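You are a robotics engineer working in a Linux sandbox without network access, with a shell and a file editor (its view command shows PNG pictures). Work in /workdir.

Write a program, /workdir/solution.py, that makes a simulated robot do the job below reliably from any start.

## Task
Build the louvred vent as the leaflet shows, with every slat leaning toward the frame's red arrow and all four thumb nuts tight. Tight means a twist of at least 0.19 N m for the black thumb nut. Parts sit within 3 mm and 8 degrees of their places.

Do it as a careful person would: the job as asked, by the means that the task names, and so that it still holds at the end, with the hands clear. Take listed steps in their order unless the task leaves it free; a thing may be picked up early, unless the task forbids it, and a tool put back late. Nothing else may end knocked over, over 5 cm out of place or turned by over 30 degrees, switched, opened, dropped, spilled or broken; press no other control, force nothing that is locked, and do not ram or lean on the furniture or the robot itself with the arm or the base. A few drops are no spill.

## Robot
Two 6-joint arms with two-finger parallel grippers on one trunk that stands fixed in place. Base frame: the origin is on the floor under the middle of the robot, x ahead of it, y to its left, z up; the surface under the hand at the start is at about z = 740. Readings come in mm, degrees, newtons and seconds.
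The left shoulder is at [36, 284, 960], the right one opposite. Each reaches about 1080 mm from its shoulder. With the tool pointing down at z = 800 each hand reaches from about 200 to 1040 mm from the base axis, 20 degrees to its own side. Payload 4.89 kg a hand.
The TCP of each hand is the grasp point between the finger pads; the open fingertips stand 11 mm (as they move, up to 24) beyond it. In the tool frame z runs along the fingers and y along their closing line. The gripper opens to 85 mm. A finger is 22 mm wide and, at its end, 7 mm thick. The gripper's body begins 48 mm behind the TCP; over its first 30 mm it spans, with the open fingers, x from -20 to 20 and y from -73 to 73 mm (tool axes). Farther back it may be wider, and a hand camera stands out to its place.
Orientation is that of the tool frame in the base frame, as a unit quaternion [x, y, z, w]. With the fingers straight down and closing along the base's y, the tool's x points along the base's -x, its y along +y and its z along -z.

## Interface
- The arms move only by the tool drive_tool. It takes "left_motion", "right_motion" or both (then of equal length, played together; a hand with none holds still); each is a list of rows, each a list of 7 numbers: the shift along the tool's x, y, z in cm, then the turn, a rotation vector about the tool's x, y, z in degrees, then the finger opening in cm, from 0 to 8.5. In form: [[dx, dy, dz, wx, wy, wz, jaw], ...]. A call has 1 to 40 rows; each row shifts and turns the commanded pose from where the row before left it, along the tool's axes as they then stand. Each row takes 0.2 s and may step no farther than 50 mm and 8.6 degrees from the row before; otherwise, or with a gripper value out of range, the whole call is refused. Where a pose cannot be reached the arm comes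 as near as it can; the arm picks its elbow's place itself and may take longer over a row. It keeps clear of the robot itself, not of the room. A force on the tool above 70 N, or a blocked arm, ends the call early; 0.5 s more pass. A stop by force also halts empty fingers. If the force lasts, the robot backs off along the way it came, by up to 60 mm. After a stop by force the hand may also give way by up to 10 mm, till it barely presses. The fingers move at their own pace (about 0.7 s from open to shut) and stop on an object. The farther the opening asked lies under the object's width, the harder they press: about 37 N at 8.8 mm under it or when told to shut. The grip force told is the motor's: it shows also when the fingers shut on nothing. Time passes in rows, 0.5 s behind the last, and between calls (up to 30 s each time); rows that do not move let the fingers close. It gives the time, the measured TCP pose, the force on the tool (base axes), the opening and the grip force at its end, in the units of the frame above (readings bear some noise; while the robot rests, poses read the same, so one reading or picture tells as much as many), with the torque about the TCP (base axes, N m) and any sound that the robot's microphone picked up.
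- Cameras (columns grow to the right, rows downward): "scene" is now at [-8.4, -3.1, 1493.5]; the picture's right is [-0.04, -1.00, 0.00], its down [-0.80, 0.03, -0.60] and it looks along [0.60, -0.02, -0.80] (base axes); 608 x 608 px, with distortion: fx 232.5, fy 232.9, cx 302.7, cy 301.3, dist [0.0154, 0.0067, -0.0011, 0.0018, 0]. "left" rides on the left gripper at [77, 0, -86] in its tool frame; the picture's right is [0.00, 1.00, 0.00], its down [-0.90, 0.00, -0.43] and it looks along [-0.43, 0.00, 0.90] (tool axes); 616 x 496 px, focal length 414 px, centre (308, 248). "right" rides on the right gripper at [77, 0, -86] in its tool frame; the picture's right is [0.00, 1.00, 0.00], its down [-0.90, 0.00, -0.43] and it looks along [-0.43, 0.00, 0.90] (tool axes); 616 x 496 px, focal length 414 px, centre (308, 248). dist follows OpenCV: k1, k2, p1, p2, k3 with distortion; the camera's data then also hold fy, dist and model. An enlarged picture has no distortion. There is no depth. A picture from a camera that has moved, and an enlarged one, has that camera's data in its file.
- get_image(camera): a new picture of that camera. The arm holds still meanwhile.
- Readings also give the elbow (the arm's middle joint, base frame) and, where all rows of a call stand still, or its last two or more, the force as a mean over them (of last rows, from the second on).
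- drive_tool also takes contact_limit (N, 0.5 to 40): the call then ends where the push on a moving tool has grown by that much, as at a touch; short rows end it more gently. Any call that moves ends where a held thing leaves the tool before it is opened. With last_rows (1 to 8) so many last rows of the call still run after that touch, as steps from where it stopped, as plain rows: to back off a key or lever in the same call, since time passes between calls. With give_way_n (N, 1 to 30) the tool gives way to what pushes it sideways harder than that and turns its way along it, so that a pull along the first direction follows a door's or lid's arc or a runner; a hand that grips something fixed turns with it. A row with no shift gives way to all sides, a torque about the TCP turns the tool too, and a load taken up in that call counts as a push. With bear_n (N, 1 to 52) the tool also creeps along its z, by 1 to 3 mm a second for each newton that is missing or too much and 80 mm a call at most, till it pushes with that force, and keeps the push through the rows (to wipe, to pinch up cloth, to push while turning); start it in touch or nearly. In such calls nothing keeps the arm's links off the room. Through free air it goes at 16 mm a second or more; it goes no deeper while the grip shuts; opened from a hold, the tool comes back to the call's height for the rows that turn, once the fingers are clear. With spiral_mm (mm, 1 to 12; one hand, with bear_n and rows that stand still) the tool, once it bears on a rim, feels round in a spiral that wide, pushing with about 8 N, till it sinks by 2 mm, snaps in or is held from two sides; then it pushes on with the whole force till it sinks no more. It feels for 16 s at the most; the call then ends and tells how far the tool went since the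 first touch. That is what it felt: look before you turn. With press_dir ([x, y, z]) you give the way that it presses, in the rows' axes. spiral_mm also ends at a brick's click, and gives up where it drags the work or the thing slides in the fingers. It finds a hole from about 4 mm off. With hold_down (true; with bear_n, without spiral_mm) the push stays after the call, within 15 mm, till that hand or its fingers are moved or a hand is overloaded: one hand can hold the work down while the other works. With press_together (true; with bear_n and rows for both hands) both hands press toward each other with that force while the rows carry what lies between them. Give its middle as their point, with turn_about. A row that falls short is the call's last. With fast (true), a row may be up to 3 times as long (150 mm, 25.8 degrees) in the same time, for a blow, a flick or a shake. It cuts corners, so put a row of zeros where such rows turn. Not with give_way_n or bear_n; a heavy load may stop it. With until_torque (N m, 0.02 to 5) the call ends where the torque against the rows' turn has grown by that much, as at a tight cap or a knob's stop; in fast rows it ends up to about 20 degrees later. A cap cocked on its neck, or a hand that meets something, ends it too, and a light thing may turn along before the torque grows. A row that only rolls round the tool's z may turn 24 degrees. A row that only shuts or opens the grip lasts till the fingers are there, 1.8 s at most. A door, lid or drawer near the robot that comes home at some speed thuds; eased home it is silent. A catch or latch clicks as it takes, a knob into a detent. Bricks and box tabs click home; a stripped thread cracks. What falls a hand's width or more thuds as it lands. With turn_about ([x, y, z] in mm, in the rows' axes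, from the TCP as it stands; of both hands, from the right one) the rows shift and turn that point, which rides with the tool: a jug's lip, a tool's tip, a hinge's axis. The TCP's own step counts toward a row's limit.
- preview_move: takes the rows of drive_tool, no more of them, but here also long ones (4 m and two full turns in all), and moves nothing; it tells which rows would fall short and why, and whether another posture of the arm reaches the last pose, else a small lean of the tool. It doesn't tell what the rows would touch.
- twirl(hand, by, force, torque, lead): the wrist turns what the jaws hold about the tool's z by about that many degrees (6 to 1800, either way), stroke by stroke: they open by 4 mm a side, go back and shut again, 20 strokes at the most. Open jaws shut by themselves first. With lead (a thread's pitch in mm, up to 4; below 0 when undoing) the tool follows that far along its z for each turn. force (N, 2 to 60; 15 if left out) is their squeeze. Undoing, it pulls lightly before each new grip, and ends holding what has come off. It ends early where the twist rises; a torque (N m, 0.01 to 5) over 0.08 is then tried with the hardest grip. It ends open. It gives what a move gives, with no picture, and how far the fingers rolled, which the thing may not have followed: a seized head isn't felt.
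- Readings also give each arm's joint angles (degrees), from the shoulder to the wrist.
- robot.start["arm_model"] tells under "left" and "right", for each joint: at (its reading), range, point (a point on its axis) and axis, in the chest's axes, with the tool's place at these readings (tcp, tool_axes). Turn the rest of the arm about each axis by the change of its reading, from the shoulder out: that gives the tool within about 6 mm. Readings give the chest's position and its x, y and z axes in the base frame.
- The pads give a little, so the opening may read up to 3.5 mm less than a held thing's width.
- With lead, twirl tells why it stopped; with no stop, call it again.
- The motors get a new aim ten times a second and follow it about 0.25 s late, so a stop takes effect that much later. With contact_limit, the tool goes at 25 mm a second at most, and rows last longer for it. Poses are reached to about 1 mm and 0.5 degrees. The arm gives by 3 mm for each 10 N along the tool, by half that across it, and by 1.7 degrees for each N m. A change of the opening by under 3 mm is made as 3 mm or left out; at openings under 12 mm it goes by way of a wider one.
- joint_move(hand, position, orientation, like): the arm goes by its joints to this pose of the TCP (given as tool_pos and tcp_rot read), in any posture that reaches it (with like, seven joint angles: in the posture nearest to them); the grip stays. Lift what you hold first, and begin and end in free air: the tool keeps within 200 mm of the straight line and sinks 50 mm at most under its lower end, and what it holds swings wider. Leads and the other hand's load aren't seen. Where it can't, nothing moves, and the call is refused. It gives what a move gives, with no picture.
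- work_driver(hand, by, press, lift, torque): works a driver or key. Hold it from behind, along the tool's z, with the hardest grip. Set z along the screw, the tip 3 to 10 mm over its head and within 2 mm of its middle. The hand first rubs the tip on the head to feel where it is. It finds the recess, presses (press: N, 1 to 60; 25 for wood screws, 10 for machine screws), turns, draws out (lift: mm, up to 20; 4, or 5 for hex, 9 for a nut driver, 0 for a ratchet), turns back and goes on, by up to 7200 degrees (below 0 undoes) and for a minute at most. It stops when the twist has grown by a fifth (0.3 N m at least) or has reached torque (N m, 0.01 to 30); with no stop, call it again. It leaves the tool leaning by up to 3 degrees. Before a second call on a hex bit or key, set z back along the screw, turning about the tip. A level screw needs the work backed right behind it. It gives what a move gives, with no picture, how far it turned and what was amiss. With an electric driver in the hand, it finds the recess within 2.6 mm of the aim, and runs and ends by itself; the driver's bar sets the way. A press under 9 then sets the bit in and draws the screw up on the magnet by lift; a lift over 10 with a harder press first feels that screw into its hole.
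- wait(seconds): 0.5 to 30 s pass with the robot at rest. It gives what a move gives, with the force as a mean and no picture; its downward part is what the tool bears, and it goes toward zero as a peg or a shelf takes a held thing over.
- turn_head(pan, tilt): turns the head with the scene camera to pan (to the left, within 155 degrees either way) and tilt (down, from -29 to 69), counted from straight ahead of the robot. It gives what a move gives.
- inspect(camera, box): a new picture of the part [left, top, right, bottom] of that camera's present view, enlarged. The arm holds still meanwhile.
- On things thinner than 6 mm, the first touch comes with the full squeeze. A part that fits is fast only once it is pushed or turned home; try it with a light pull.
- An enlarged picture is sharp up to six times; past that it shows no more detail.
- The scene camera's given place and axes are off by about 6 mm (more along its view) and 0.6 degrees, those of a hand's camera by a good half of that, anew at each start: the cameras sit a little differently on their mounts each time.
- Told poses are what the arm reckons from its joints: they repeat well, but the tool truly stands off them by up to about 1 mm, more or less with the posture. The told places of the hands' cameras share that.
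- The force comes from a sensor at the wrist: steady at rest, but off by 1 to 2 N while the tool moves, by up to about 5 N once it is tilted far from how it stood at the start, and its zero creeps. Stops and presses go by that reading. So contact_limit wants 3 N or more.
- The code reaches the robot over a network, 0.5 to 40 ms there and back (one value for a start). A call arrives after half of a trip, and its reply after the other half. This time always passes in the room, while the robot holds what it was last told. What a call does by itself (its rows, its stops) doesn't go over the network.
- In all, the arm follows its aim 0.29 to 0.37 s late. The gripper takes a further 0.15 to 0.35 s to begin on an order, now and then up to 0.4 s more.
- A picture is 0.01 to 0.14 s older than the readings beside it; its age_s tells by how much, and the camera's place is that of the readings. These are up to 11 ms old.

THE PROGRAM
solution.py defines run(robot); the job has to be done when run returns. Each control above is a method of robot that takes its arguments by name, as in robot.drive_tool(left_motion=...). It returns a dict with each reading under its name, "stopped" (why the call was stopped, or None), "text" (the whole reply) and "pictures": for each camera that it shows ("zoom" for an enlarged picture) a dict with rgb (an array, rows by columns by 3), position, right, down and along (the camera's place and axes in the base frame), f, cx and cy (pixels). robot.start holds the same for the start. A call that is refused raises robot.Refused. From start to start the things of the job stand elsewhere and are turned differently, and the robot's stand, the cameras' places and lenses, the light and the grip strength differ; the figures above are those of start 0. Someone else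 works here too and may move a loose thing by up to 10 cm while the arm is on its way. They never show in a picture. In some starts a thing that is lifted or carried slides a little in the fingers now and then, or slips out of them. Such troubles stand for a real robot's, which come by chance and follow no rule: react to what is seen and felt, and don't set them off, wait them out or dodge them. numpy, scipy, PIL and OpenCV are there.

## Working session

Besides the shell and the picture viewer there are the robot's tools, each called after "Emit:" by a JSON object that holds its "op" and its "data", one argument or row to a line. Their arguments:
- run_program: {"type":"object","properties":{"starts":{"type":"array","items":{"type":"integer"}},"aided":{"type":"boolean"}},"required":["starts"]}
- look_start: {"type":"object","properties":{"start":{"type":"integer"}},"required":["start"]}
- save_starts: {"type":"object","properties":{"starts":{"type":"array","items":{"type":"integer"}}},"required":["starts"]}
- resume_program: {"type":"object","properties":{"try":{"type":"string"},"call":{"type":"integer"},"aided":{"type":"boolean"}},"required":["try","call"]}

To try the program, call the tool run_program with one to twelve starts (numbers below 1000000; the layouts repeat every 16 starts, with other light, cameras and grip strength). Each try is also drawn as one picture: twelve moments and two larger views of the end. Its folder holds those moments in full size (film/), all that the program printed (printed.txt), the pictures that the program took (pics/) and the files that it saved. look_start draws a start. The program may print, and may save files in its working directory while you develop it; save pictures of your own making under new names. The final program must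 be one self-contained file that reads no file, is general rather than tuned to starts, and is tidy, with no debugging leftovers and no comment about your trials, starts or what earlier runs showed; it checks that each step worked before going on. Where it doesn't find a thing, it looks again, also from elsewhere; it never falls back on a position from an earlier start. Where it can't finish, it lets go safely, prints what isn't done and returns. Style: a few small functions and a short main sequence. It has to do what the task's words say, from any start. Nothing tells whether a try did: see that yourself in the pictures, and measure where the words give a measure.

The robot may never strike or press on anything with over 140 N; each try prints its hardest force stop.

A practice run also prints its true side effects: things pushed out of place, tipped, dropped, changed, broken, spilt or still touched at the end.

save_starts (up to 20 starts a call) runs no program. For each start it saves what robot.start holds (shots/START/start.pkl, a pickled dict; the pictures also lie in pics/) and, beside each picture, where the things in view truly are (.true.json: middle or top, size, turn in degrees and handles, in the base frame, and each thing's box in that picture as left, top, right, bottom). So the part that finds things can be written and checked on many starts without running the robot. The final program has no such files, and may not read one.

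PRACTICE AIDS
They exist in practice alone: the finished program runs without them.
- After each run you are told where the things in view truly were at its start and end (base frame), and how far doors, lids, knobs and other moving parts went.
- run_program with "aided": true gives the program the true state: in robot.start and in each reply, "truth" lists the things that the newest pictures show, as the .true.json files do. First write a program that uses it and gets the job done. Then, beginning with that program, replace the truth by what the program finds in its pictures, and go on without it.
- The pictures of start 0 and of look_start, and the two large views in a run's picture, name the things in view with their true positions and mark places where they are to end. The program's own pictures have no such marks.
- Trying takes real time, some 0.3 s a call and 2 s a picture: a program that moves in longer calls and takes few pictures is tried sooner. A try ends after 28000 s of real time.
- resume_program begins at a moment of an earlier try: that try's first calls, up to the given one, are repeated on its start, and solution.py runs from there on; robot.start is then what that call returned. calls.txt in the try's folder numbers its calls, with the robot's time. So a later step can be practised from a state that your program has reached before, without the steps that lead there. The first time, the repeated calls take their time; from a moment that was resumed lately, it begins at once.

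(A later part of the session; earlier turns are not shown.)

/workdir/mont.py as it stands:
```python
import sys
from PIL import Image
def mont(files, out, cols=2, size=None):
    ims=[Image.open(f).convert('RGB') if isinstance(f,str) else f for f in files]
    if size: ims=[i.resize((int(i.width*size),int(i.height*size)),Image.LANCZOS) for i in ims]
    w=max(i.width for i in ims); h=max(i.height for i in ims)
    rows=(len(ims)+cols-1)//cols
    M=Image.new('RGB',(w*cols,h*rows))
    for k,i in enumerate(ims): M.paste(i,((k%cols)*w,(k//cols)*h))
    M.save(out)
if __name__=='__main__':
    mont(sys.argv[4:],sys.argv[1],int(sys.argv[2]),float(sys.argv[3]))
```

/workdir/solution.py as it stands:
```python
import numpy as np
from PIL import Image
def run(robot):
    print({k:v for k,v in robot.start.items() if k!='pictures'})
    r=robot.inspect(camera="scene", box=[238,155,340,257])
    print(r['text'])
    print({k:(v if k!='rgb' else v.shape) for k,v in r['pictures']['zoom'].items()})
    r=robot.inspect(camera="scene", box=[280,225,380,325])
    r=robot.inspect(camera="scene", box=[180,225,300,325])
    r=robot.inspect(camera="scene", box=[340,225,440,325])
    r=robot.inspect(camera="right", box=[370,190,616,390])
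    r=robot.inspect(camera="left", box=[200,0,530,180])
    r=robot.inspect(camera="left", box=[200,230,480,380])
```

View /workdir/tmp/a.png

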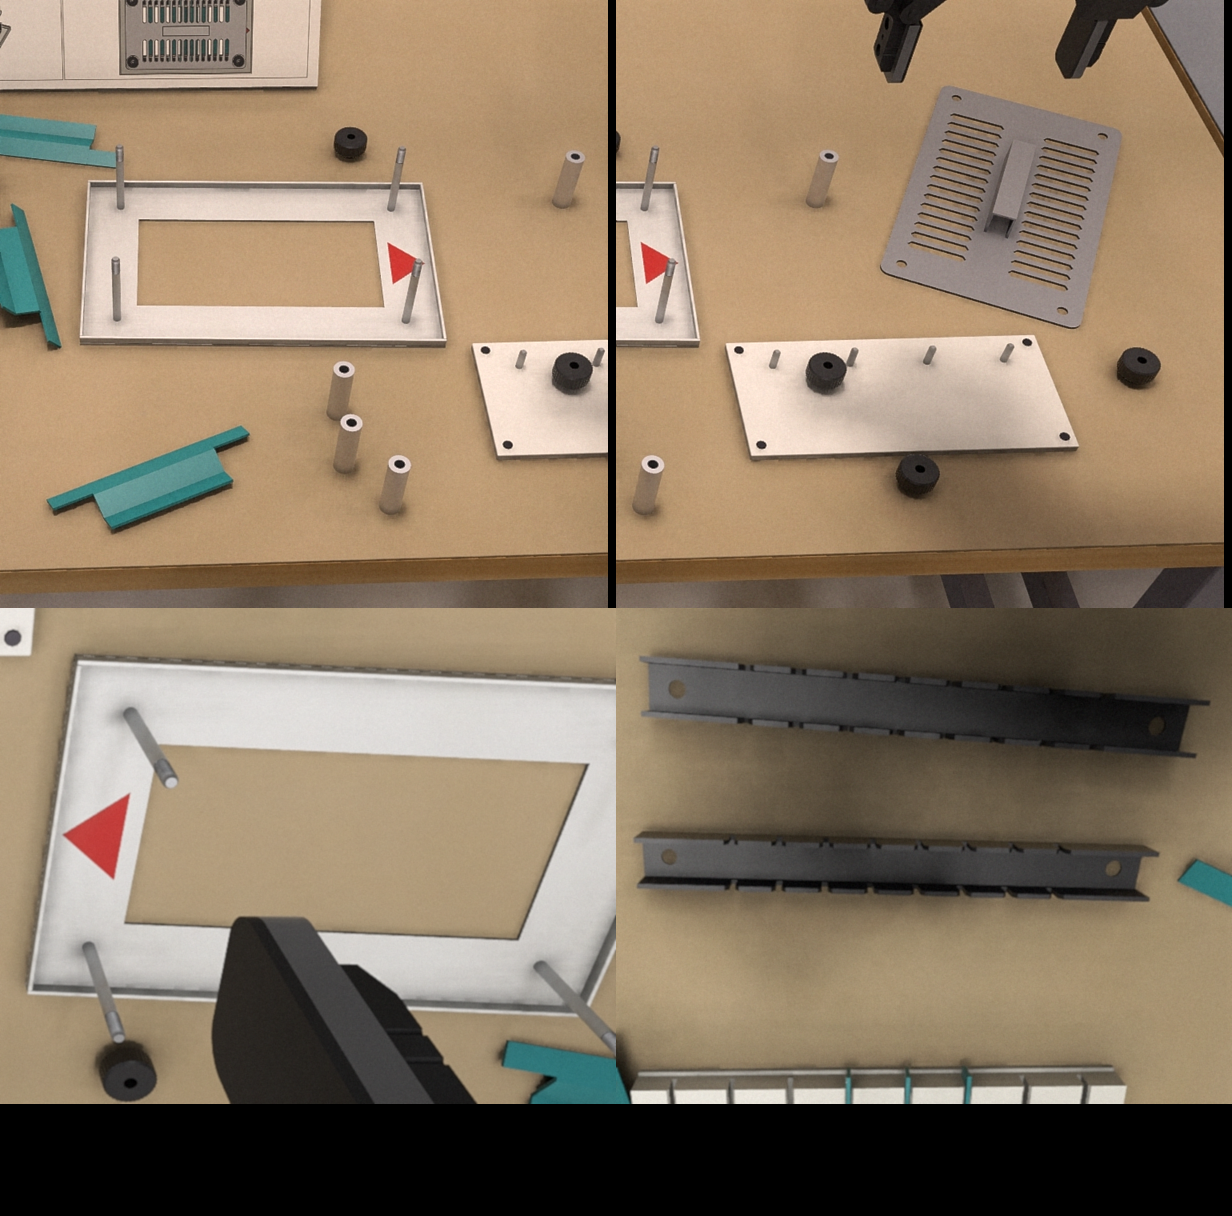

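View /workdir/tmp/b.png

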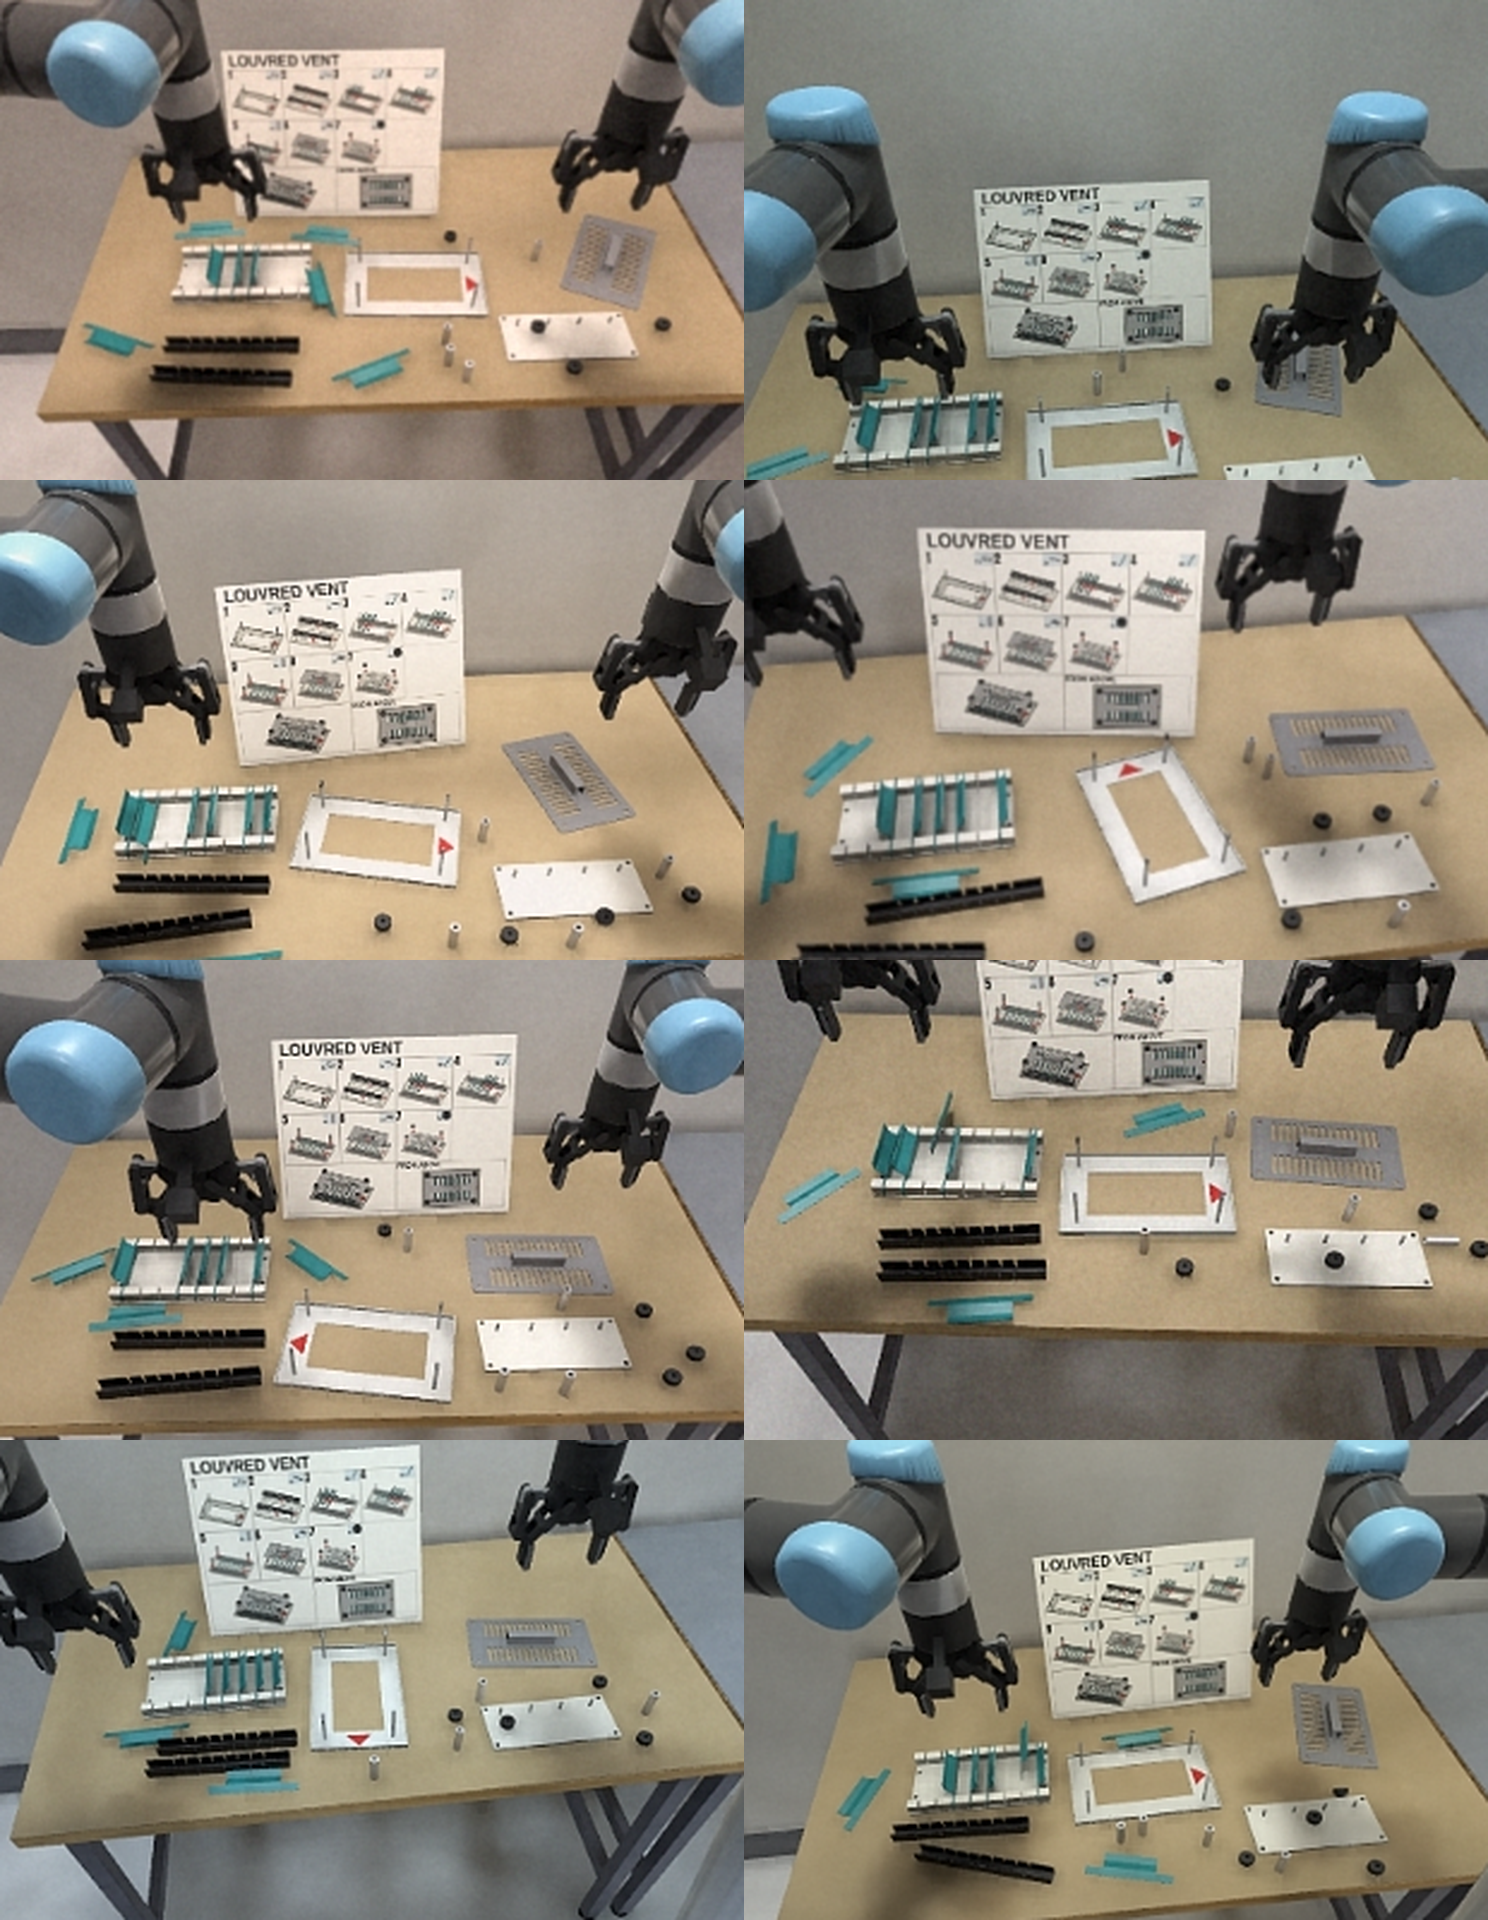

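View /workdir/tmp/c.png

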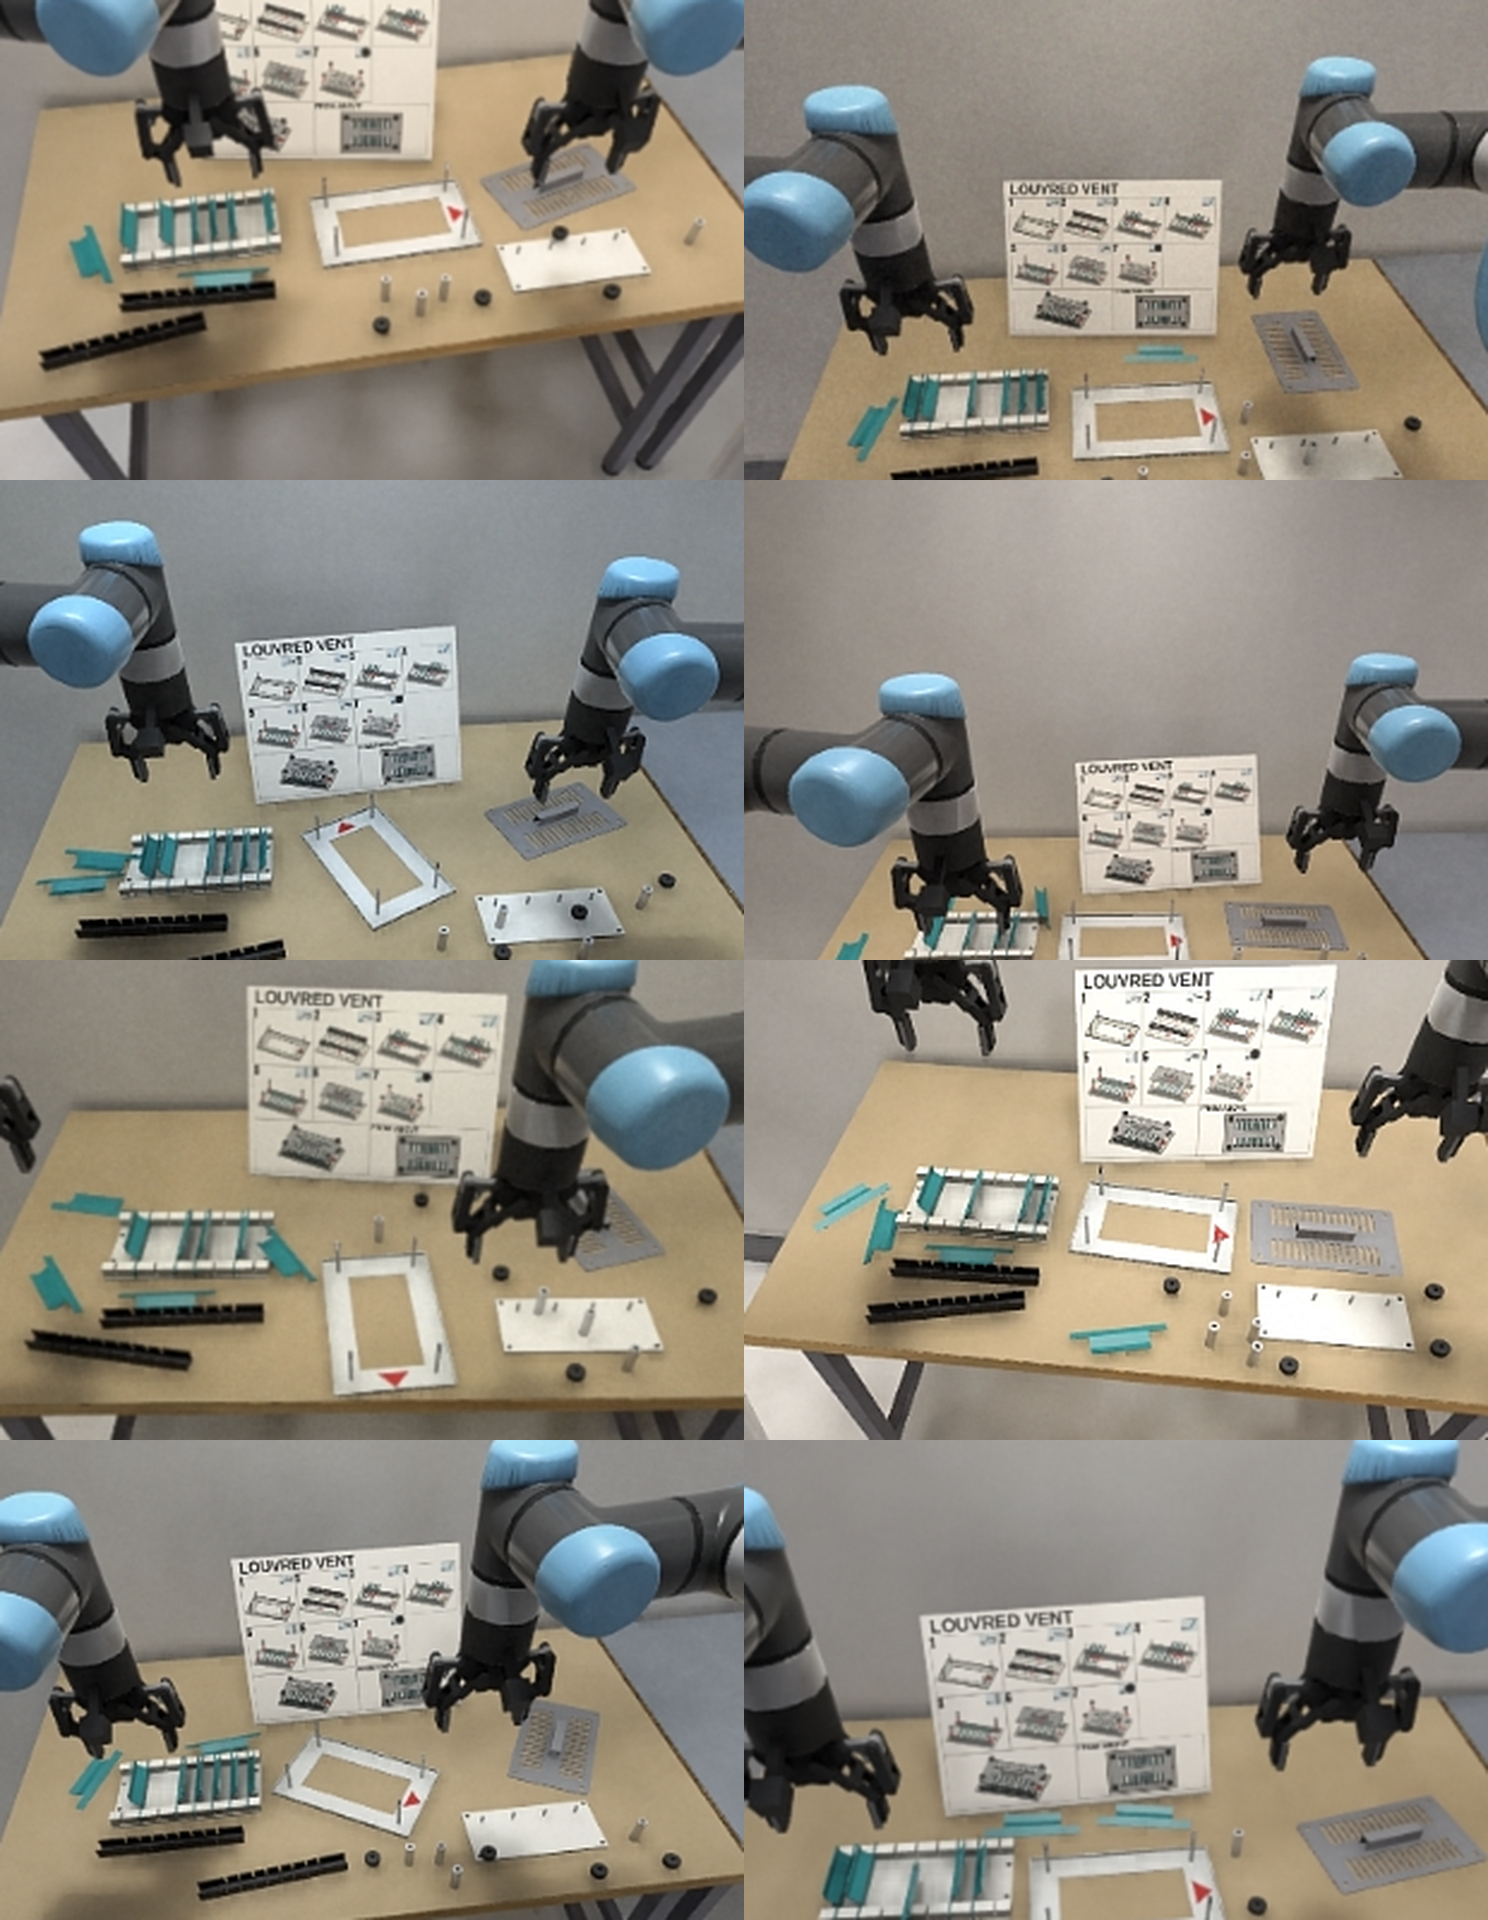

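```bash
cd /workdir; python - <<'EOF'
import json
for s in range(16):
    T={}
    for c in ['scene','left','right']:
        for t in json.load(open(f'shots/{s}/pics/000_{c}.true.json'))['things']:
            T[(t['name'],tuple(t['centre']))]=t
    print('== start',s)
    by={}
    for t in T.values(): by.setdefault(t['name'],[]).append(t)
    for n,l in by.items():
        print('  ',n.split()[-1],' '.join(f"({t['centre'][0]:.0f},{t['centre'][1]:.0f},{t['centre'][2]:.0f} y{t['yaw']:.0f} t{t['tilt']})" for t in l), {tuple(t['size']) for t in l} if s==0 else '')
EOF
```

```text
== start 0
   frame (744,-106,771 y-93 t0) {(260.0, 164.0, 63.0)}
   comb (536,230,750 y-95 t0) (601,220,750 y-92 t0) {(232.0, 22.0, 20.0)}
   slat (621,430,744 y157 t66) (913,299,744 y3 t66) (775,267,769 y90 t3) (775,223,769 y-90 t3) (775,193,769 y-90 t3) (887,60,744 y-12 t66) (542,-24,744 y-157 t66) (732,73,752 y102 t41) {(14.0, 144.0, 40.0)}
   sleeve (555,-148,763 y-162 t0) (600,-148,763 y129 t0) (521,-174,763 y72 t0) (802,-346,763 y9 t0) {(14.0, 14.0, 46.0)}
   guard (799,-493,751 y-26 t0) {(236.0, 144.0, 22.0)}
== start 1
   frame (725,-80,771 y-90 t0) 
   comb (582,168,750 y-89 t0) (640,257,750 y-92 t0) 
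   slat (730,431,744 y23 t66) (775,297,769 y90 t3) (909,334,744 y165 t66) (775,223,769 y-90 t3) (775,193,769 y-90 t3) (544,-9,744 y-109 t66) (775,133,769 y-90 t3) (775,103,769 y-90 t3) 
   sleeve (901,-124,763 y-18 t0) (845,-73,763 y29 t0) (558,-556,763 y111 t0) (595,-63,763 y-132 t0) 
   guard (880,-445,751 y161 t0) 
== start 2
   frame (675,-76,771 y-102 t0) 
   comb (513,237,750 y-84 t0) (594,213,750 y-94 t0) 
   slat (725,327,769 y90 t3) (707,297,769 y90 t3) (725,410,744 y-89 t66) (725,223,769 y-90 t3) (725,193,769 y-90 t3) (447,146,744 y-176 t66) (725,133,769 y-90 t3) (725,103,769 y-90 t3) 
   sleeve (458,-333,763 y-98 t0) (572,-505,763 y-179 t0) (468,-165,763 y-66 t0) (664,-245,763 y166 t0) 
   guard (801,-421,751 y-167 t0) 
== start 3
   frame (631,-165,771 y12 t0) 
   comb (449,202,750 y83 t0) (520,121,750 y-87 t0) 
   slat (812,315,744 y54 t66) (628,365,744 y-85 t66) (675,217,769 y90 t3) (675,173,769 y-90 t3) (675,143,769 y-90 t3) (675,113,769 y-90 t3) (555,163,744 y-179 t66) (675,53,769 y-90 t3) 
   sleeve (610,-568,763 y17 t0) (414,-438,763 y163 t0) (733,-330,763 y49 t0) (693,-349,763 y-112 t0) 
   guard (754,-504,751 y-94 t0) 
== start 4
   frame (601,-26,771 y81 t0) 
   comb (541,250,750 y95 t0) (622,249,750 y-90 t0) 
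   slat (775,377,769 y90 t3) (788,466,744 y-148 t66) (678,343,744 y7 t66) (775,273,769 y-90 t3) (775,243,769 y-90 t3) (775,213,769 y-90 t3) (793,67,744 y135 t66) (775,153,769 y-90 t3) 
   sleeve (525,-216,763 y16 t0) (516,-308,763 y22 t0) (681,-342,763 y71 t0) (826,-102,763 y15 t0) 
   guard (787,-325,751 y-92 t0) 
== start 5
   frame (725,-26,771 y-89 t0) 
   comb (563,231,750 y92 t0) (625,243,750 y-86 t0) 
   slat (775,377,769 y90 t3) (775,347,769 y90 t3) (862,303,767 y-92 t6) (775,273,769 y-90 t3) (717,482,744 y49 t66) (503,199,744 y-174 t66) (896,-51,744 y24 t66) (775,153,769 y-90 t3) 
   sleeve (637,-449,746 y1 t90) (614,-23,763 y22 t0) (859,-161,763 y151 t0) (681,-323,763 y-159 t0) 
   guard (824,-312,751 y-95 t0) 
== start 6
   frame (768,-87,771 y176 t0) 
   comb (629,156,750 y-92 t0) (674,142,750 y-92 t0) 
   slat (591,101,744 y-4 t66) (978,238,744 y-103 t66) (711,282,744 y-178 t66) (825,173,769 y-90 t3) (825,143,769 y-90 t3) (825,113,769 y-90 t3) (825,83,769 y-90 t3) (825,53,769 y-90 t3) 
   sleeve (619,-240,763 y-177 t0) (577,-94,763 y58 t0) (657,-584,763 y-54 t0) (726,-304,763 y-68 t0) 
   guard (868,-438,751 y-98 t0) 
== start 7
   frame (637,-129,771 y-88 t0) 
   comb (485,153,750 y-108 t0) (561,195,750 y-92 t0) 
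   slat (659,383,744 y70 t66) (733,83,769 y-90 t3) (675,217,769 y90 t3) (675,173,769 y-90 t3) (675,143,769 y-90 t3) (747,-140,744 y-175 t66) (455,-84,744 y-14 t66) (675,53,769 y-90 t3) 
   sleeve (487,-219,763 y66 t0) (521,-115,763 y63 t0) (424,-325,763 y86 t0) (510,-76,763 y-137 t0) 
   guard (747,-534,751 y-14 t0) 
== start 8
   frame (793,-199,771 y-89 t0) 
   comb (612,231,750 y-81 t0) (678,124,750 y-93 t0) 
   slat (825,227,769 y90 t3) (713,87,744 y175 t66) (825,167,769 y90 t3) (825,123,769 y-90 t3) (825,93,769 y-90 t3) (825,63,769 y-90 t3) (802,297,744 y107 t66) (825,3,769 y-90 t3) 
   sleeve (593,-200,763 y-146 t0) (660,-659,763 y34 t0) (616,-241,763 y127 t0) (630,-155,763 y-28 t0) 
   guard (836,-501,751 y-74 t0) 
== start 9
   frame (665,-132,771 y-91 t0) 
   comb (503,102,750 y-85 t0) (569,173,750 y-87 t0) 
   slat (725,277,769 y90 t3) (725,247,769 y90 t3) (833,-182,744 y-5 t66) (725,173,769 y-90 t3) (689,349,744 y77 t66) (725,113,769 y-90 t3) (725,83,769 y-90 t3) (725,53,769 y-90 t3) 
   sleeve (547,-379,769 y57 t0) (540,-270,763 y4 t0) (525,-106,763 y-149 t0) (646,-301,763 y-76 t0) 
   guard (824,-464,751 y-180 t0) 
== start 10
   frame (754,-92,771 y25 t0) 
   comb (553,181,750 y-80 t0) (636,275,750 y-92 t0) 
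   slat (743,416,744 y-178 t66) (775,297,769 y90 t3) (775,267,769 y90 t3) (797,391,745 y168 t76) (775,193,769 y-90 t3) (775,163,769 y-90 t3) (775,133,769 y-90 t3) (775,103,769 y-90 t3) 
   sleeve (520,-386,763 y-20 t0) (611,-518,763 y156 t0) (589,-275,769 y-46 t0) (558,-176,763 y178 t0) 
   guard (841,-451,751 y109 t0) 
== start 11
   frame (867,-40,771 y-90 t0) 
   comb (654,-3,750 y-93 t0) (731,246,750 y-74 t0) 
   slat (826,509,744 y94 t66) (875,347,769 y90 t3) (974,136,757 y98 t18) (875,273,769 y-90 t3) (627,354,744 y170 t66) (875,213,769 y-90 t3) (875,183,769 y-90 t3) (1045,362,744 y91 t66) 
   sleeve (793,-257,763 y-71 t0) (796,-425,763 y72 t0) (774,-486,763 y-128 t0) (620,-358,763 y136 t0) 
   guard (913,-383,751 y85 t0) 
== start 12
   frame (672,-35,771 y-174 t0) 
   comb (611,348,750 y80 t0) (674,255,750 y-88 t0) 
   slat (935,447,744 y-10 t66) (825,347,769 y90 t3) (740,463,744 y124 t66) (825,273,769 y-90 t3) (825,243,769 y-90 t3) (710,288,744 y-178 t66) (825,183,769 y-90 t3) (801,122,747 y119 t63) 
   sleeve (637,-316,769 y-42 t0) (843,-31,763 y161 t0) (577,-363,763 y-48 t0) (677,-259,769 y64 t0) 
   guard (899,-384,751 y-164 t0) 
== start 13
   frame (712,15,771 y-95 t0) 
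   comb (505,316,750 y-77 t0) (575,305,750 y-89 t0) 
   slat (710,545,744 y53 t66) (725,397,769 y90 t3) (654,462,744 y-83 t66) (725,323,769 y-90 t3) (613,312,744 y-178 t66) (479,52,744 y-167 t66) (725,233,769 y-90 t3) (725,203,769 y-90 t3) 
   sleeve (546,-97,763 y56 t0) (502,-139,763 y140 t0) (461,-138,763 y56 t0) (488,-79,763 y23 t0) 
   guard (721,-261,751 y-91 t0) 
== start 14
   frame (704,-81,771 y-121 t0) 
   comb (517,71,750 y-83 t0) (608,236,750 y-90 t0) 
   slat (780,393,744 y70 t66) (725,297,769 y90 t3) (833,158,744 y-173 t66) (725,223,769 y-90 t3) (725,193,769 y-90 t3) (725,163,769 y-90 t3) (725,133,769 y-90 t3) (725,103,769 y-90 t3) 
   sleeve (514,-192,763 y100 t0) (468,-206,763 y83 t0) (519,-143,763 y76 t0) (517,-518,763 y103 t0) 
   guard (755,-471,751 y153 t0) 
== start 15
   frame (636,-65,771 y-88 t0) 
   comb (453,279,750 y-100 t0) (521,204,750 y-85 t0) 
   slat (675,327,769 y90 t3) (675,297,769 y90 t3) (573,453,744 y133 t66) (786,64,744 y0 t66) (636,223,768 y-90 t4) (675,163,769 y-90 t3) (675,133,769 y-90 t3) (794,-108,744 y-8 t66) 
   sleeve (541,-575,763 y24 t0) (421,-354,763 y95 t0) (707,-234,763 y-80 t0) (522,-334,769 y-102 t0) 
   guard (718,-466,751 y-78 t0) 
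```

```bash
cd /workdir; python - <<'EOF'
import json,pickle,numpy as np
S=set()
for s in range(16):
    for c in ['scene','left','right']:
        for t in json.load(open(f'shots/{s}/pics/000_{c}.true.json'))['things']:
            S.add((t['name'],tuple(t['size']),tuple(t.keys())))
    d=pickle.load(open(f'shots/{s}/start.pkl','rb'))
    p=d['pictures']['scene']
    print(s,d['left_tool_pos'],d['left_tcp_rot'],d['right_tool_pos'],d['right_tcp_rot'],d['chest position'],d['head pan, tilt'],p['position'],p['f'],d['pictures']['left']['f'],d['pictures']['right']['f'], p['rgb'].shape, d['pictures']['left']['rgb'].shape)
for x in S: print(x)
print({k:v for k,v in p.items() if k!='rgb'})
EOF
mkdir -p dev; cat > dev/lib0.py <<'EOF'
import numpy as np, cv2, pickle
from scipy.spatial.transform import Rotation as Rot
np.set_printoptions(precision=2, suppress=True, linewidth=150)
DOWN=np.diag([-1.,1.,-1.])
def rz(d): return Rot.from_euler('z',d,degrees=True).as_matrix()
def ry(d): return Rot.from_euler('y',d,degrees=True).as_matrix()
def rx(d): return Rot.from_euler('x',d,degrees=True).as_matrix()
CAM_P=np.array([77.,0,-86]); CAM_R=np.array([[0,1,0],[-.9018,0,-.4321],[-.4321,0,.9018]]).T
class Arm:
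    def __init__(s,robot,side):
        s.robot=robot; s.side=side; s.read(robot.start); s.jaw=min(85,s.width); s.cp=s.p.copy(); s.cR=s.R.copy()
    def read(s,r):
        s.r=r; h=s.side
        s.p=np.array(r[h+'_tool_pos']); s.R=Rot.from_quat(r[h+'_tcp_rot']).as_matrix()
        s.force=np.array(r[h+'_force']); s.torque=np.array(r[h+'_wrist_torque']); s.width=r[h+'_grip_width']; s.q=np.array(r[h+'_joint angles']); s.gf=r[h+'_grasp_force']
        return r
    def drive(s,rows,**k):
        return s.read(s.robot.drive_tool(**{s.side+'_motion':[[float(x) for x in r] for r in rows]},**k))
    def rows(s,p,R,step=40,turn=8,p0=None,R0=None):
        p0=s.p if p0 is None else p0; R0=s.R if R0 is None else R0
        rv=Rot.from_matrix(R0.T@R).as_rotvec(degrees=True)
        n=int(max(1,np.ceil(np.linalg.norm(p-p0)/step),np.ceil(np.linalg.norm(rv)/turn)))
        out=[];Rc=R0
        for i in range(n):
            out.append([*(Rc.T@(p-p0)/n/10),*(rv/n),s.jaw/10]); Rc=Rc@Rot.from_rotvec(rv/n,degrees=True).as_matrix()
        return out
    def move(s,p=None,R=None,step=40,jaw=None,turn=8,**k):
        if jaw is not None: s.jaw=jaw
        p=s.p if p is None else np.array(p,float); R=s.R if R is None else R
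        rows=s.rows(p,R,step,turn)
        for i in range(0,len(rows),40):
            r=s.drive(rows[i:i+40],**k)
            if r['stopped']: break
        return r
    def grip(s,jaw,n=1):
        s.jaw=jaw; return s.drive([[0,0,0,0,0,0,jaw/10]]*n)
    def look_pose(s,target,dist,yaw,pitch):
        """pitch: angle of camera axis from vertical"""
        R=rz(yaw)@DOWN@ry(-(pitch-25.6))
        a=R@CAM_R[:,2]
        return np.array(target)-a*dist-R@CAM_P,R
    def pic(s): return s.robot.get_image(camera=s.side)['pictures'][s.side]
    def zoom(s,pt,half):
        c=s.p+s.R@CAM_P; v=(s.R@CAM_R).T@(np.array(pt)-c)
        u=414*v[:2]/v[2]+[308,248]; h=half*414/v[2]
        box=[u[0]-h,u[1]-h*.805,u[0]+h,u[1]+h*.805]
        box=[int(np.clip(b,0,m)) for b,m in zip(box,[616,496,616,496])]
        return s.robot.inspect(camera=s.side,box=box)['pictures']['zoom']
    def show(s,tag=''):
        print(tag,s.side,'p',s.p,'F',s.force,'T',s.torque,'w',s.width,'gf',s.gf,'q',s.q,'t',s.r['time_s'],s.r['stopped'])
EOF
cat dev/lib0.py > solution.py; cat >> solution.py <<'EOF'
def run(robot):
    L=Arm(robot,'left'); R=Arm(robot,'right')
    def look(A,t,d,yaw,pitch,halves):
        p,Q=A.look_pose(t,d,yaw,pitch)
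        if p[2]<950 or A.p[2]<950:
            A.move([*A.p[:2],max(A.p[2],950)]); A.move([*p[:2],max(p[2],950)],Q)
        r=A.move(p,Q); A.show(str(p)); print(list(r['pictures']))
        for h in halves:
            if np.ndim(h)==0: A.zoom(t,h)
            else: A.zoom(np.array(t)+h[:3],h[3])
        return r
    r=look(L,[1050,50,900],420,0,70,[]); print(r['text']); print(r.keys())
    L.pic()
    for b in [[100,60,310,230],[300,60,510,230],[100,220,310,390],[300,220,510,390]]: robot.inspect(camera='left',box=b)
    look(L,[775,267,769],260,0,60,[40])
    look(L,[601,220,750],230,0,55,[125,[0,-80,0,45],40])
    look(L,[601,220,750],230,0,0,[125,[0,-80,0,45],40])
    look(L,[621,430,744],230,67,60,[50])
    look(L,[621,430,744],230,-23,0,[85])
    look(R,[744,-106,750],300,0,0,[160])
    look(R,[700,-200,780],220,0,55,[50])
    look(R,[799,-493,745],300,64,0,[140])
    look(R,[799,-493,751],240,-26,55,[50])
    look(R,[622,-310,750],200,0,55,[25,100])
    look(R,[555,-148,770],220,0,40,[35])
EOF
```

```text
0 [607.5, 188.4, 1022.6] [0.0, 1.0, 0.0, 0.0] [589.2, -318.0, 1040.2] [0.0, 1.0, 0.0, 0.001] [-0.0, 0.1, 960.0] [-2.3, 53.0] [  -8.4   -3.1 1493.5] 232.5 413.9 413.9 (608, 608, 3) (496, 616, 3)
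1 [538.3, 156.2, 1047.8] [-0.001, 1.0, 0.0, 0.0] [541.1, -294.6, 1026.2] [0.0, 1.0, 0.0, 0.0] [-0.0, -0.1, 959.9] [-5.2, 40.1] [   3.1   -8.1 1512.4] 271.1 413.9 413.9 (608, 608, 3) (496, 616, 3)
2 [599.4, 192.0, 1028.9] [-0.001, 1.0, 0.0, 0.0] [606.1, -393.9, 1038.5] [0.001, 1.0, 0.0, 0.001] [-0.1, 0.1, 960.1] [-4.6, 48.4] [  -3.9   -6.6 1500. ] 261.9 413.9 413.9 (608, 608, 3) (496, 616, 3)
3 [615.1, 229.0, 1057.5] [0.0, 1.0, 0.0, 0.0] [644.7, -289.2, 1055.0] [0.0, 1.0, 0.0, 0.0] [0.2, -0.1, 959.9] [-7.3, 50.9] [  -6.8  -10.2 1496.4] 283.1 413.9 413.9 (608, 608, 3) (496, 616, 3)
4 [540.5, 150.2, 1036.4] [-0.001, 1.0, 0.0, 0.0] [697.7, -331.7, 983.6] [-0.001, 1.0, 0.0, 0.001] [-0.2, -0.1, 959.9] [-1.4, 48.7] [  -4.    -2.1 1499.5] 262.1 413.9 413.9 (608, 608, 3) (496, 616, 3)
5 [626.0, 269.4, 1077.8] [0.0, 1.0, 0.0, 0.0] [592.9, -211.4, 1078.7] [0.001, 1.0, 0.0, 0.0] [-0.2, -0.2, 959.9] [1.4, 56.2] [ -10.5    1.9 1487. ] 283.2 413.9 413.9 (608, 608, 3) (496, 616, 3)
6 [583.8, 255.3, 1017.1] [0.0, 1.0, -0.001, 0.0] [673.0, -352.8, 1045.2] [0.0, 1.0, -0.002, 0.0] [-0.0, 0.0, 960.0] [-7.8, 53.9] [ -10.   -10.3 1492.3] 244.2 413.9 413.9 (608, 608, 3) (496, 616, 3)
7 [546.7, 125.2, 1032.0] [0.0, 1.0, 0.0, 0.0] [600.2, -345.6, 991.8] [0.0, 1.0, 0.0, -0.001] [0.0, -0.2, 960.0] [-6.0, 51.8] [  -7.6   -8.3 1495.1] 224.0 413.9 413.9 (608, 608, 3) (496, 616, 3)
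8 [644.9, 53.3, 996.3] [0.001, 1.0, -0.001, 0.0] [586.1, -377.5, 983.8] [0.0, 1.0, 0.0, 0.0] [0.1, -0.2, 960.0] [-10.0, 54.3] [ -11.   -13.2 1491.8] 270.9 413.9 413.9 (608, 608, 3) (496, 616, 3)
9 [566.7, 182.1, 1028.3] [0.001, 1.0, 0.0, 0.001] [662.8, -325.3, 1012.8] [0.0, 1.0, 0.0, -0.001] [-0.1, 0.2, 959.8] [-5.0, 43.0] [ 8.0000e-01 -7.6000e+00  1.5078e+03] 241.5 413.9 413.9 (608, 608, 3) (496, 616, 3)
10 [679.4, 186.7, 1017.2] [0.0, 1.0, 0.0, 0.0] [628.0, -352.1, 985.1] [0.0, 1.0, 0.0, 0.001] [0.0, -0.0, 959.9] [-5.7, 43.2] [ 5.0000e-01 -8.6000e+00  1.5076e+03] 252.8 413.9 413.9 (608, 608, 3) (496, 616, 3)
11 [534.6, 168.5, 1075.1] [0.0, 1.0, 0.0, 0.0] [690.3, -345.2, 1051.2] [0.0, 1.0, 0.0, 0.0] [-0.0, 0.0, 960.1] [-1.0, 32.5] [   8.3   -1.7 1524.6] 230.9 413.9 413.9 (608, 608, 3) (496, 616, 3)
12 [636.2, 408.4, 1043.0] [0.0, 1.0, 0.0, 0.0] [534.8, -168.3, 999.9] [0.0, 1.0, -0.001, 0.0] [0.0, -0.0, 959.9] [-0.2, 48.6] [-3.9000e+00 -3.0000e-01  1.4996e+03] 290.3 413.9 413.9 (608, 608, 3) (496, 616, 3)
13 [647.1, 276.0, 1088.7] [0.001, 1.0, 0.0, 0.0] [605.2, -268.4, 1015.0] [0.0, 1.0, 0.0, 0.001] [-0.0, -0.3, 960.1] [6.0, 55.2] [ -11.2    7.8 1490.6] 256.8 413.9 413.9 (608, 608, 3) (496, 616, 3)
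14 [580.8, 219.7, 987.8] [0.0, 1.0, 0.0, 0.0] [516.8, -217.4, 1038.0] [0.0, 1.0, 0.0, 0.0] [-0.1, 0.1, 959.9] [-7.9, 48.4] [  -4.4  -11.3 1500. ] 240.0 413.9 413.9 (608, 608, 3) (496, 616, 3)
15 [511.8, 230.0, 1034.9] [0.0, 1.0, -0.001, 0.0] [549.5, -259.9, 1052.2] [0.0, 1.0, 0.0, 0.0] [-0.1, 0.1, 960.0] [-3.8, 42.7] [ 1.2000e+00 -5.8000e+00  1.5084e+03] 297.5 413.9 413.9 (608, 608, 3) (496, 616, 3)
('louvre slat', (14.0, 144.0, 40.0), ('name', 'centre', 'size', 'yaw', 'tilt', 'foot_top_z'))
('louvre slat', (14.0, 144.0, 40.0), ('name', 'centre', 'size', 'yaw', 'tilt', 'foot_top_z', 'box'))
('vent frame', (260.0, 164.0, 63.0), ('name', 'centre', 'size', 'yaw', 'tilt', 'foot_top_z'))
('spacer sleeve', (14.0, 14.0, 46.0), ('name', 'centre', 'size', 'yaw', 'tilt', 'foot_top_z', 'box'))
('slotted comb', (232.0, 22.0, 20.0), ('name', 'centre', 'size', 'yaw', 'tilt', 'foot_top_z'))
('finger guard', (236.0, 144.0, 22.0), ('name', 'centre', 'size', 'yaw', 'tilt', 'foot_top_z'))
('vent frame', (260.0, 164.0, 63.0), ('name', 'centre', 'size', 'yaw', 'tilt', 'foot_top_z', 'box'))
('slotted comb', (232.0, 22.0, 20.0), ('name', 'centre', 'size', 'yaw', 'tilt', 'foot_top_z', 'box'))
('finger guard', (236.0, 144.0, 22.0), ('name', 'centre', 'size', 'yaw', 'tilt', 'foot_top_z', 'box'))
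('spacer sleeve', (14.0, 14.0, 46.0), ('name', 'centre', 'size', 'yaw', 'tilt', 'foot_top_z'))
{'position': array([ 1.2000e+00, -5.8000e+00,  1.5084e+03]), 'right': array([-0.066 , -0.9978,  0.    ]), 'down': array([-0.6764,  0.0447, -0.7352]), 'along': array([ 0.7336, -0.0485, -0.6779]), 'f': 297.5, 'cx': 302.7, 'cy': 301.3, 'fy': 298.0, 'dist': array([ 0.0154,  0.0067, -0.0011,  0.0018,  0.    ]), 'model': 'radial', 'age_s': 0.05}
```

Emit:
{"op": "run_program", "data": {
  "starts": [0]
}}

```text
start 0: the program ran to its end; ended at 55 s after 55 calls; force stops 0; side effects: none; picture: runs/003_start0/film.png
truly, at the start (base frame, mm): vent frame middle [744.0, -106.0, 771.0], turned -93.0 degrees; slotted comb middle [536.0, 230.0, 750.0], turned -95.0 degrees; slotted comb middle [601.0, 220.0, 750.0], turned -92.0 degrees; louvre slat middle [621.0, 430.0, 744.0], turned 157.0 degrees; louvre slat middle [913.0, 299.0, 744.0], turned 3.0 degrees; louvre slat middle [775.0, 267.0, 769.0], turned 90.0 degrees; louvre slat middle [775.0, 223.0, 769.0], turned -90.0 degrees; louvre slat middle [775.0, 193.0, 769.0], turned -90.0 degrees; louvre slat middle [887.0, 60.0, 744.0], turned -12.0 degrees; louvre slat middle [542.0, -24.0, 744.0], turned -157.0 degrees; louvre slat middle [732.0, 73.0, 752.0], turned 102.0 degrees; spacer sleeve middle [555.0, -148.0, 763.0], turned -162.0 degrees; spacer sleeve middle [600.0, -148.0, 763.0], turned 129.0 degrees; spacer sleeve middle [521.0, -174.0, 763.0], turned 72.0 degrees; spacer sleeve middle [802.0, -346.0, 763.0], turned 9.0 degrees; finger guard middle [799.0, -493.0, 751.0], turned -26.0 degrees
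truly, at the end (base frame, mm): vent frame middle [744.0, -106.0, 771.0], turned -93.0 degrees; slotted comb middle [536.0, 230.0, 750.0], turned -95.0 degrees; slotted comb middle [601.0, 220.0, 750.0], turned -92.0 degrees; louvre slat middle [621.0, 430.0, 744.0], turned 157.0 degrees; louvre slat middle [913.0, 299.0, 744.0], turned 3.0 degrees; louvre slat middle [775.0, 267.0, 769.0], turned 90.0 degrees; louvre slat middle [775.0, 223.0, 769.0], turned -90.0 degrees; louvre slat middle [775.0, 193.0, 769.0], turned -90.0 degrees; louvre slat middle [887.0, 60.0, 744.0], turned -12.0 degrees; louvre slat middle [542.0, -24.0, 744.0], turned -157.0 degrees; louvre slat middle [732.0, 73.0, 752.0], turned 102.0 degrees; spacer sleeve middle [555.0, -148.0, 763.0], turned -162.0 degrees; spacer sleeve middle [600.0, -148.0, 763.0], turned 129.0 degrees; spacer sleeve middle [521.0, -174.0, 763.0], turned 72.0 degrees; finger guard middle [799.0, -493.0, 751.0], turned -26.0 degrees; black thumb nut middle [865.0, -189.0, 748.0], turned 117.0 degrees
joints allow a turn about the tool's z of: [190.0, -150.0]
chest position: [-0.0, -0.0, 960.0]
chest axes: [[1.0, -0.0001, 0.0], [0.0001, 1.0, 0.0001], [0.0, -0.0001, 1.0]]
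head pan, tilt: [-2.3, 53.0]
dict_keys(['stopped', 'text', 'time_s', 'left_tool_pos', 'left_tcp_rot', 'left_force', 'left_wrist_torque', 'left_grip_width', 'left_grasp_force', 'left_joint angles', 'left_elbow', 'right_tool_pos', 'right_tcp_rot', 'right_force', 'right_wrist_torque', 'right_grip_width', 'right_grasp_force', 'right_joint angles', 'right_elbow', "left joints allow a turn about the tool's z of", 'chest position', 'chest axes', 'head pan, tilt', 'pictures'])
[661.96 267.   871.53] left p [661.5 267.5 871.6] F [ 0.3 -0.2 -2.4] T [ 0.02 -0.2   0.04] w 85.2 gf 0.1 q [  2.4  24.7   0.  122.7 181.5  91.6   2. ] t 6.4 None
[]
[521.9  220.   844.79] left p [521.1 219.4 845.7] F [ 0.   0.1 -1.7] T [-0.01 -0.16  0.03] w 85.2 gf 0.2 q [ 10.6  17.2   0.  138.7 184.9  95.2   9.4] t 10.2 None
[]
[633.28 220.   869.17] left p [633.5 219.5 869.1] F [-0.6  0.1  1. ] T [ 0.   -0.14  0.02] w 85.2 gf 0.0 q [ 5.5 36.4  0.  79.6 90.4 87.6  4.7] t 14.9 None
[]
[586.98 349.86 831.53] left p [586.7 349.8 831.4] F [-0.1 -1.2 -6.2] T [ 0.62 -0.24  0.09] w 85.2 gf 0.1 q [  7.5  25.8   0.  121.3 157.2 123.3  71.8] t 20.3 None
[]
[650.71 417.39 863.17] left p [650.5 417.4 863. ] F [-0.5 -0.3 -1. ] T [ 0.08 -0.01 -0.01] w 85.2 gf 0.0 q [ -7.6  34.5   0.   84.6  96.5 102.8 -27.9] t 26.3 None
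[]
[ 776.27 -106.    939.16] right p [ 775.9 -105.8  939. ] F [-1.   0.2  0.6] T [-0.04 -0.15  0.05] w 85.2 gf 0.1 q [12.1 69.5  0.   7.2 51.2 84.6 11.3] t 31.0 None
[]
[ 629.09 -200.    869.05] right p [ 629.3 -200.2  868.5] F [ 0.2 -0.6 -0.5] T [ 0.11 -0.07  0.04] w 85.2 gf 0.0 q [ 10.6  23.3   0.  121.2 173.5  95.3   9.2] t 35.4 None
[]
[ 813.15 -463.99  934.16] right p [ 813.6 -463.6  934.3] F [-0.6 -0.9  0.2] T [ 0.08 -0.09  0.04] w 85.2 gf 0.1 q [ -5.9  46.4   0.   56.2  93.5 114.3 -67.7] t 40.4 None
[]
[ 720.54 -454.73  851.53] right p [ 721.1 -454.9  851.5] F [-1.6 -0.3 -0.7] T [ 0.03 -0.28  0.07] w 85.2 gf 0.0 q [-12.2  30.3   0.  112.7 171.8  96.8  11.7] t 45.8 None
[]
[ 567.47 -310.    827.58] right p [ 567.7 -310.4  827. ] F [-0.5  0.5  0. ] T [-0.02 -0.11 -0.04] w 85.2 gf 0.0 q [ -3.7  21.4   0.  137.8 188.4  88.1  -3.3] t 50.6 None
[]
[ 509.55 -148.    874.37] right p [ 509.6 -148.   874.4] F [-0.3 -0.9  0.2] T [ 0.16 -0.06  0.03] w 85.2 gf 0.0 q [ 18.4  12.8   0.  124.7 151.   94.2  18.1] t 54.8 None
[]
```

```bash
cd /workdir; ls runs/003_start0/pics/*.png | tr '\n' ' '; head -24 runs/003_start0/printed.txt | cut -c1-300; F=($(ls runs/003_start0/pics/*_zoom.png)); python mont.py tmp/a.png 2 1 ${F[@]:0:4};  python mont.py tmp/b.png 3 1 ${F[@]:4:9}; python mont.py tmp/c.png 3 1 ${F[@]:13:9}
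```

```text
runs/003_start0/pics/000_left.png runs/003_start0/pics/000_right.png runs/003_start0/pics/000_scene.png runs/003_start0/pics/002_left.png runs/003_start0/pics/003_zoom.png runs/003_start0/pics/004_zoom.png runs/003_start0/pics/005_zoom.png runs/003_start0/pics/006_zoom.png runs/003_start0/pics/011_zoom.png runs/003_start0/pics/015_zoom.png runs/003_start0/pics/016_zoom.png runs/003_start0/pics/017_zoom.png runs/003_start0/pics/022_zoom.png runs/003_start0/pics/023_zoom.png runs/003_start0/pics/024_zoom.png runs/003_start0/pics/029_zoom.png runs/003_start0/pics/034_zoom.png runs/003_start0/pics/039_zoom.png runs/003_start0/pics/044_zoom.png runs/003_start0/pics/048_zoom.png runs/003_start0/pics/054_zoom.png runs/003_start0/pics/058_zoom.png runs/003_start0/pics/059_zoom.png runs/003_start0/pics/064_zoom.png [ 770.52   50.   1036.06] left p [ 769.8   49.5 1036. ] F [-0.6  0.7 -3.5] T [-0.09 -0.46 -0.03] w 85.2 gf 0.0 q [ 22.6  31.1   0.   86.3 159.1 105.5  16.9] t 2.3 None
[]
time_s: 2.3
left_tool_pos: [769.8, 49.5, 1036.0]
left_tcp_rot: [-0.003, 0.927, 0.0, 0.375]
left_force: [-0.6, 0.7, -3.5]
left_wrist_torque: [-0.09, -0.46, -0.03]
left_grip_width: 85.2
left_grasp_force: 0.0
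left_joint angles: [22.6, 31.1, 0.0, 86.3, 159.1, 105.5, 16.9]
left_elbow: [260.2, 329.0, 1323.9]
right_tool_pos: [589.1, -318.1, 1040.2]
right_tcp_rot: [0.0, 1.0, 0.0, 0.001]
right_force: [0.2, 0.3, -0.4]
right_wrist_torque: [-0.04, 0.03, 0.0]
right_grip_width: 85.2
right_grasp_force: 0.2
right_joint angles: [-3.5, 5.8, 0.0, 99.1, 105.0, 90.0, -3.5]
right_elbow: [103.2, -415.9, 1382.9]
left joints allow a turn about the tool's z of: [190.0, -150.0]
chest position: [-0.0, -0.0, 960.0]
chest axes: [[1.0, -0.0001, 0.0], [0.0001, 1.0, 0.0001], [0.0, -0.0001, 1.0]]
head pan, tilt: [-2.3, 53.0]
dict_keys(['stopped', 'text', 'time_s', 'left_tool_pos', 'left_tcp_rot', 'left_force', 'left_wrist_torque', 'left_grip_width', 'left_grasp_force', 'left_joint angles', 'left_elbow', 'right_tool_pos', 'right_tcp_rot', 'right_force', 'right_wrist_torque', 'right_grip_width', 'right_grasp_force', 'righ
```

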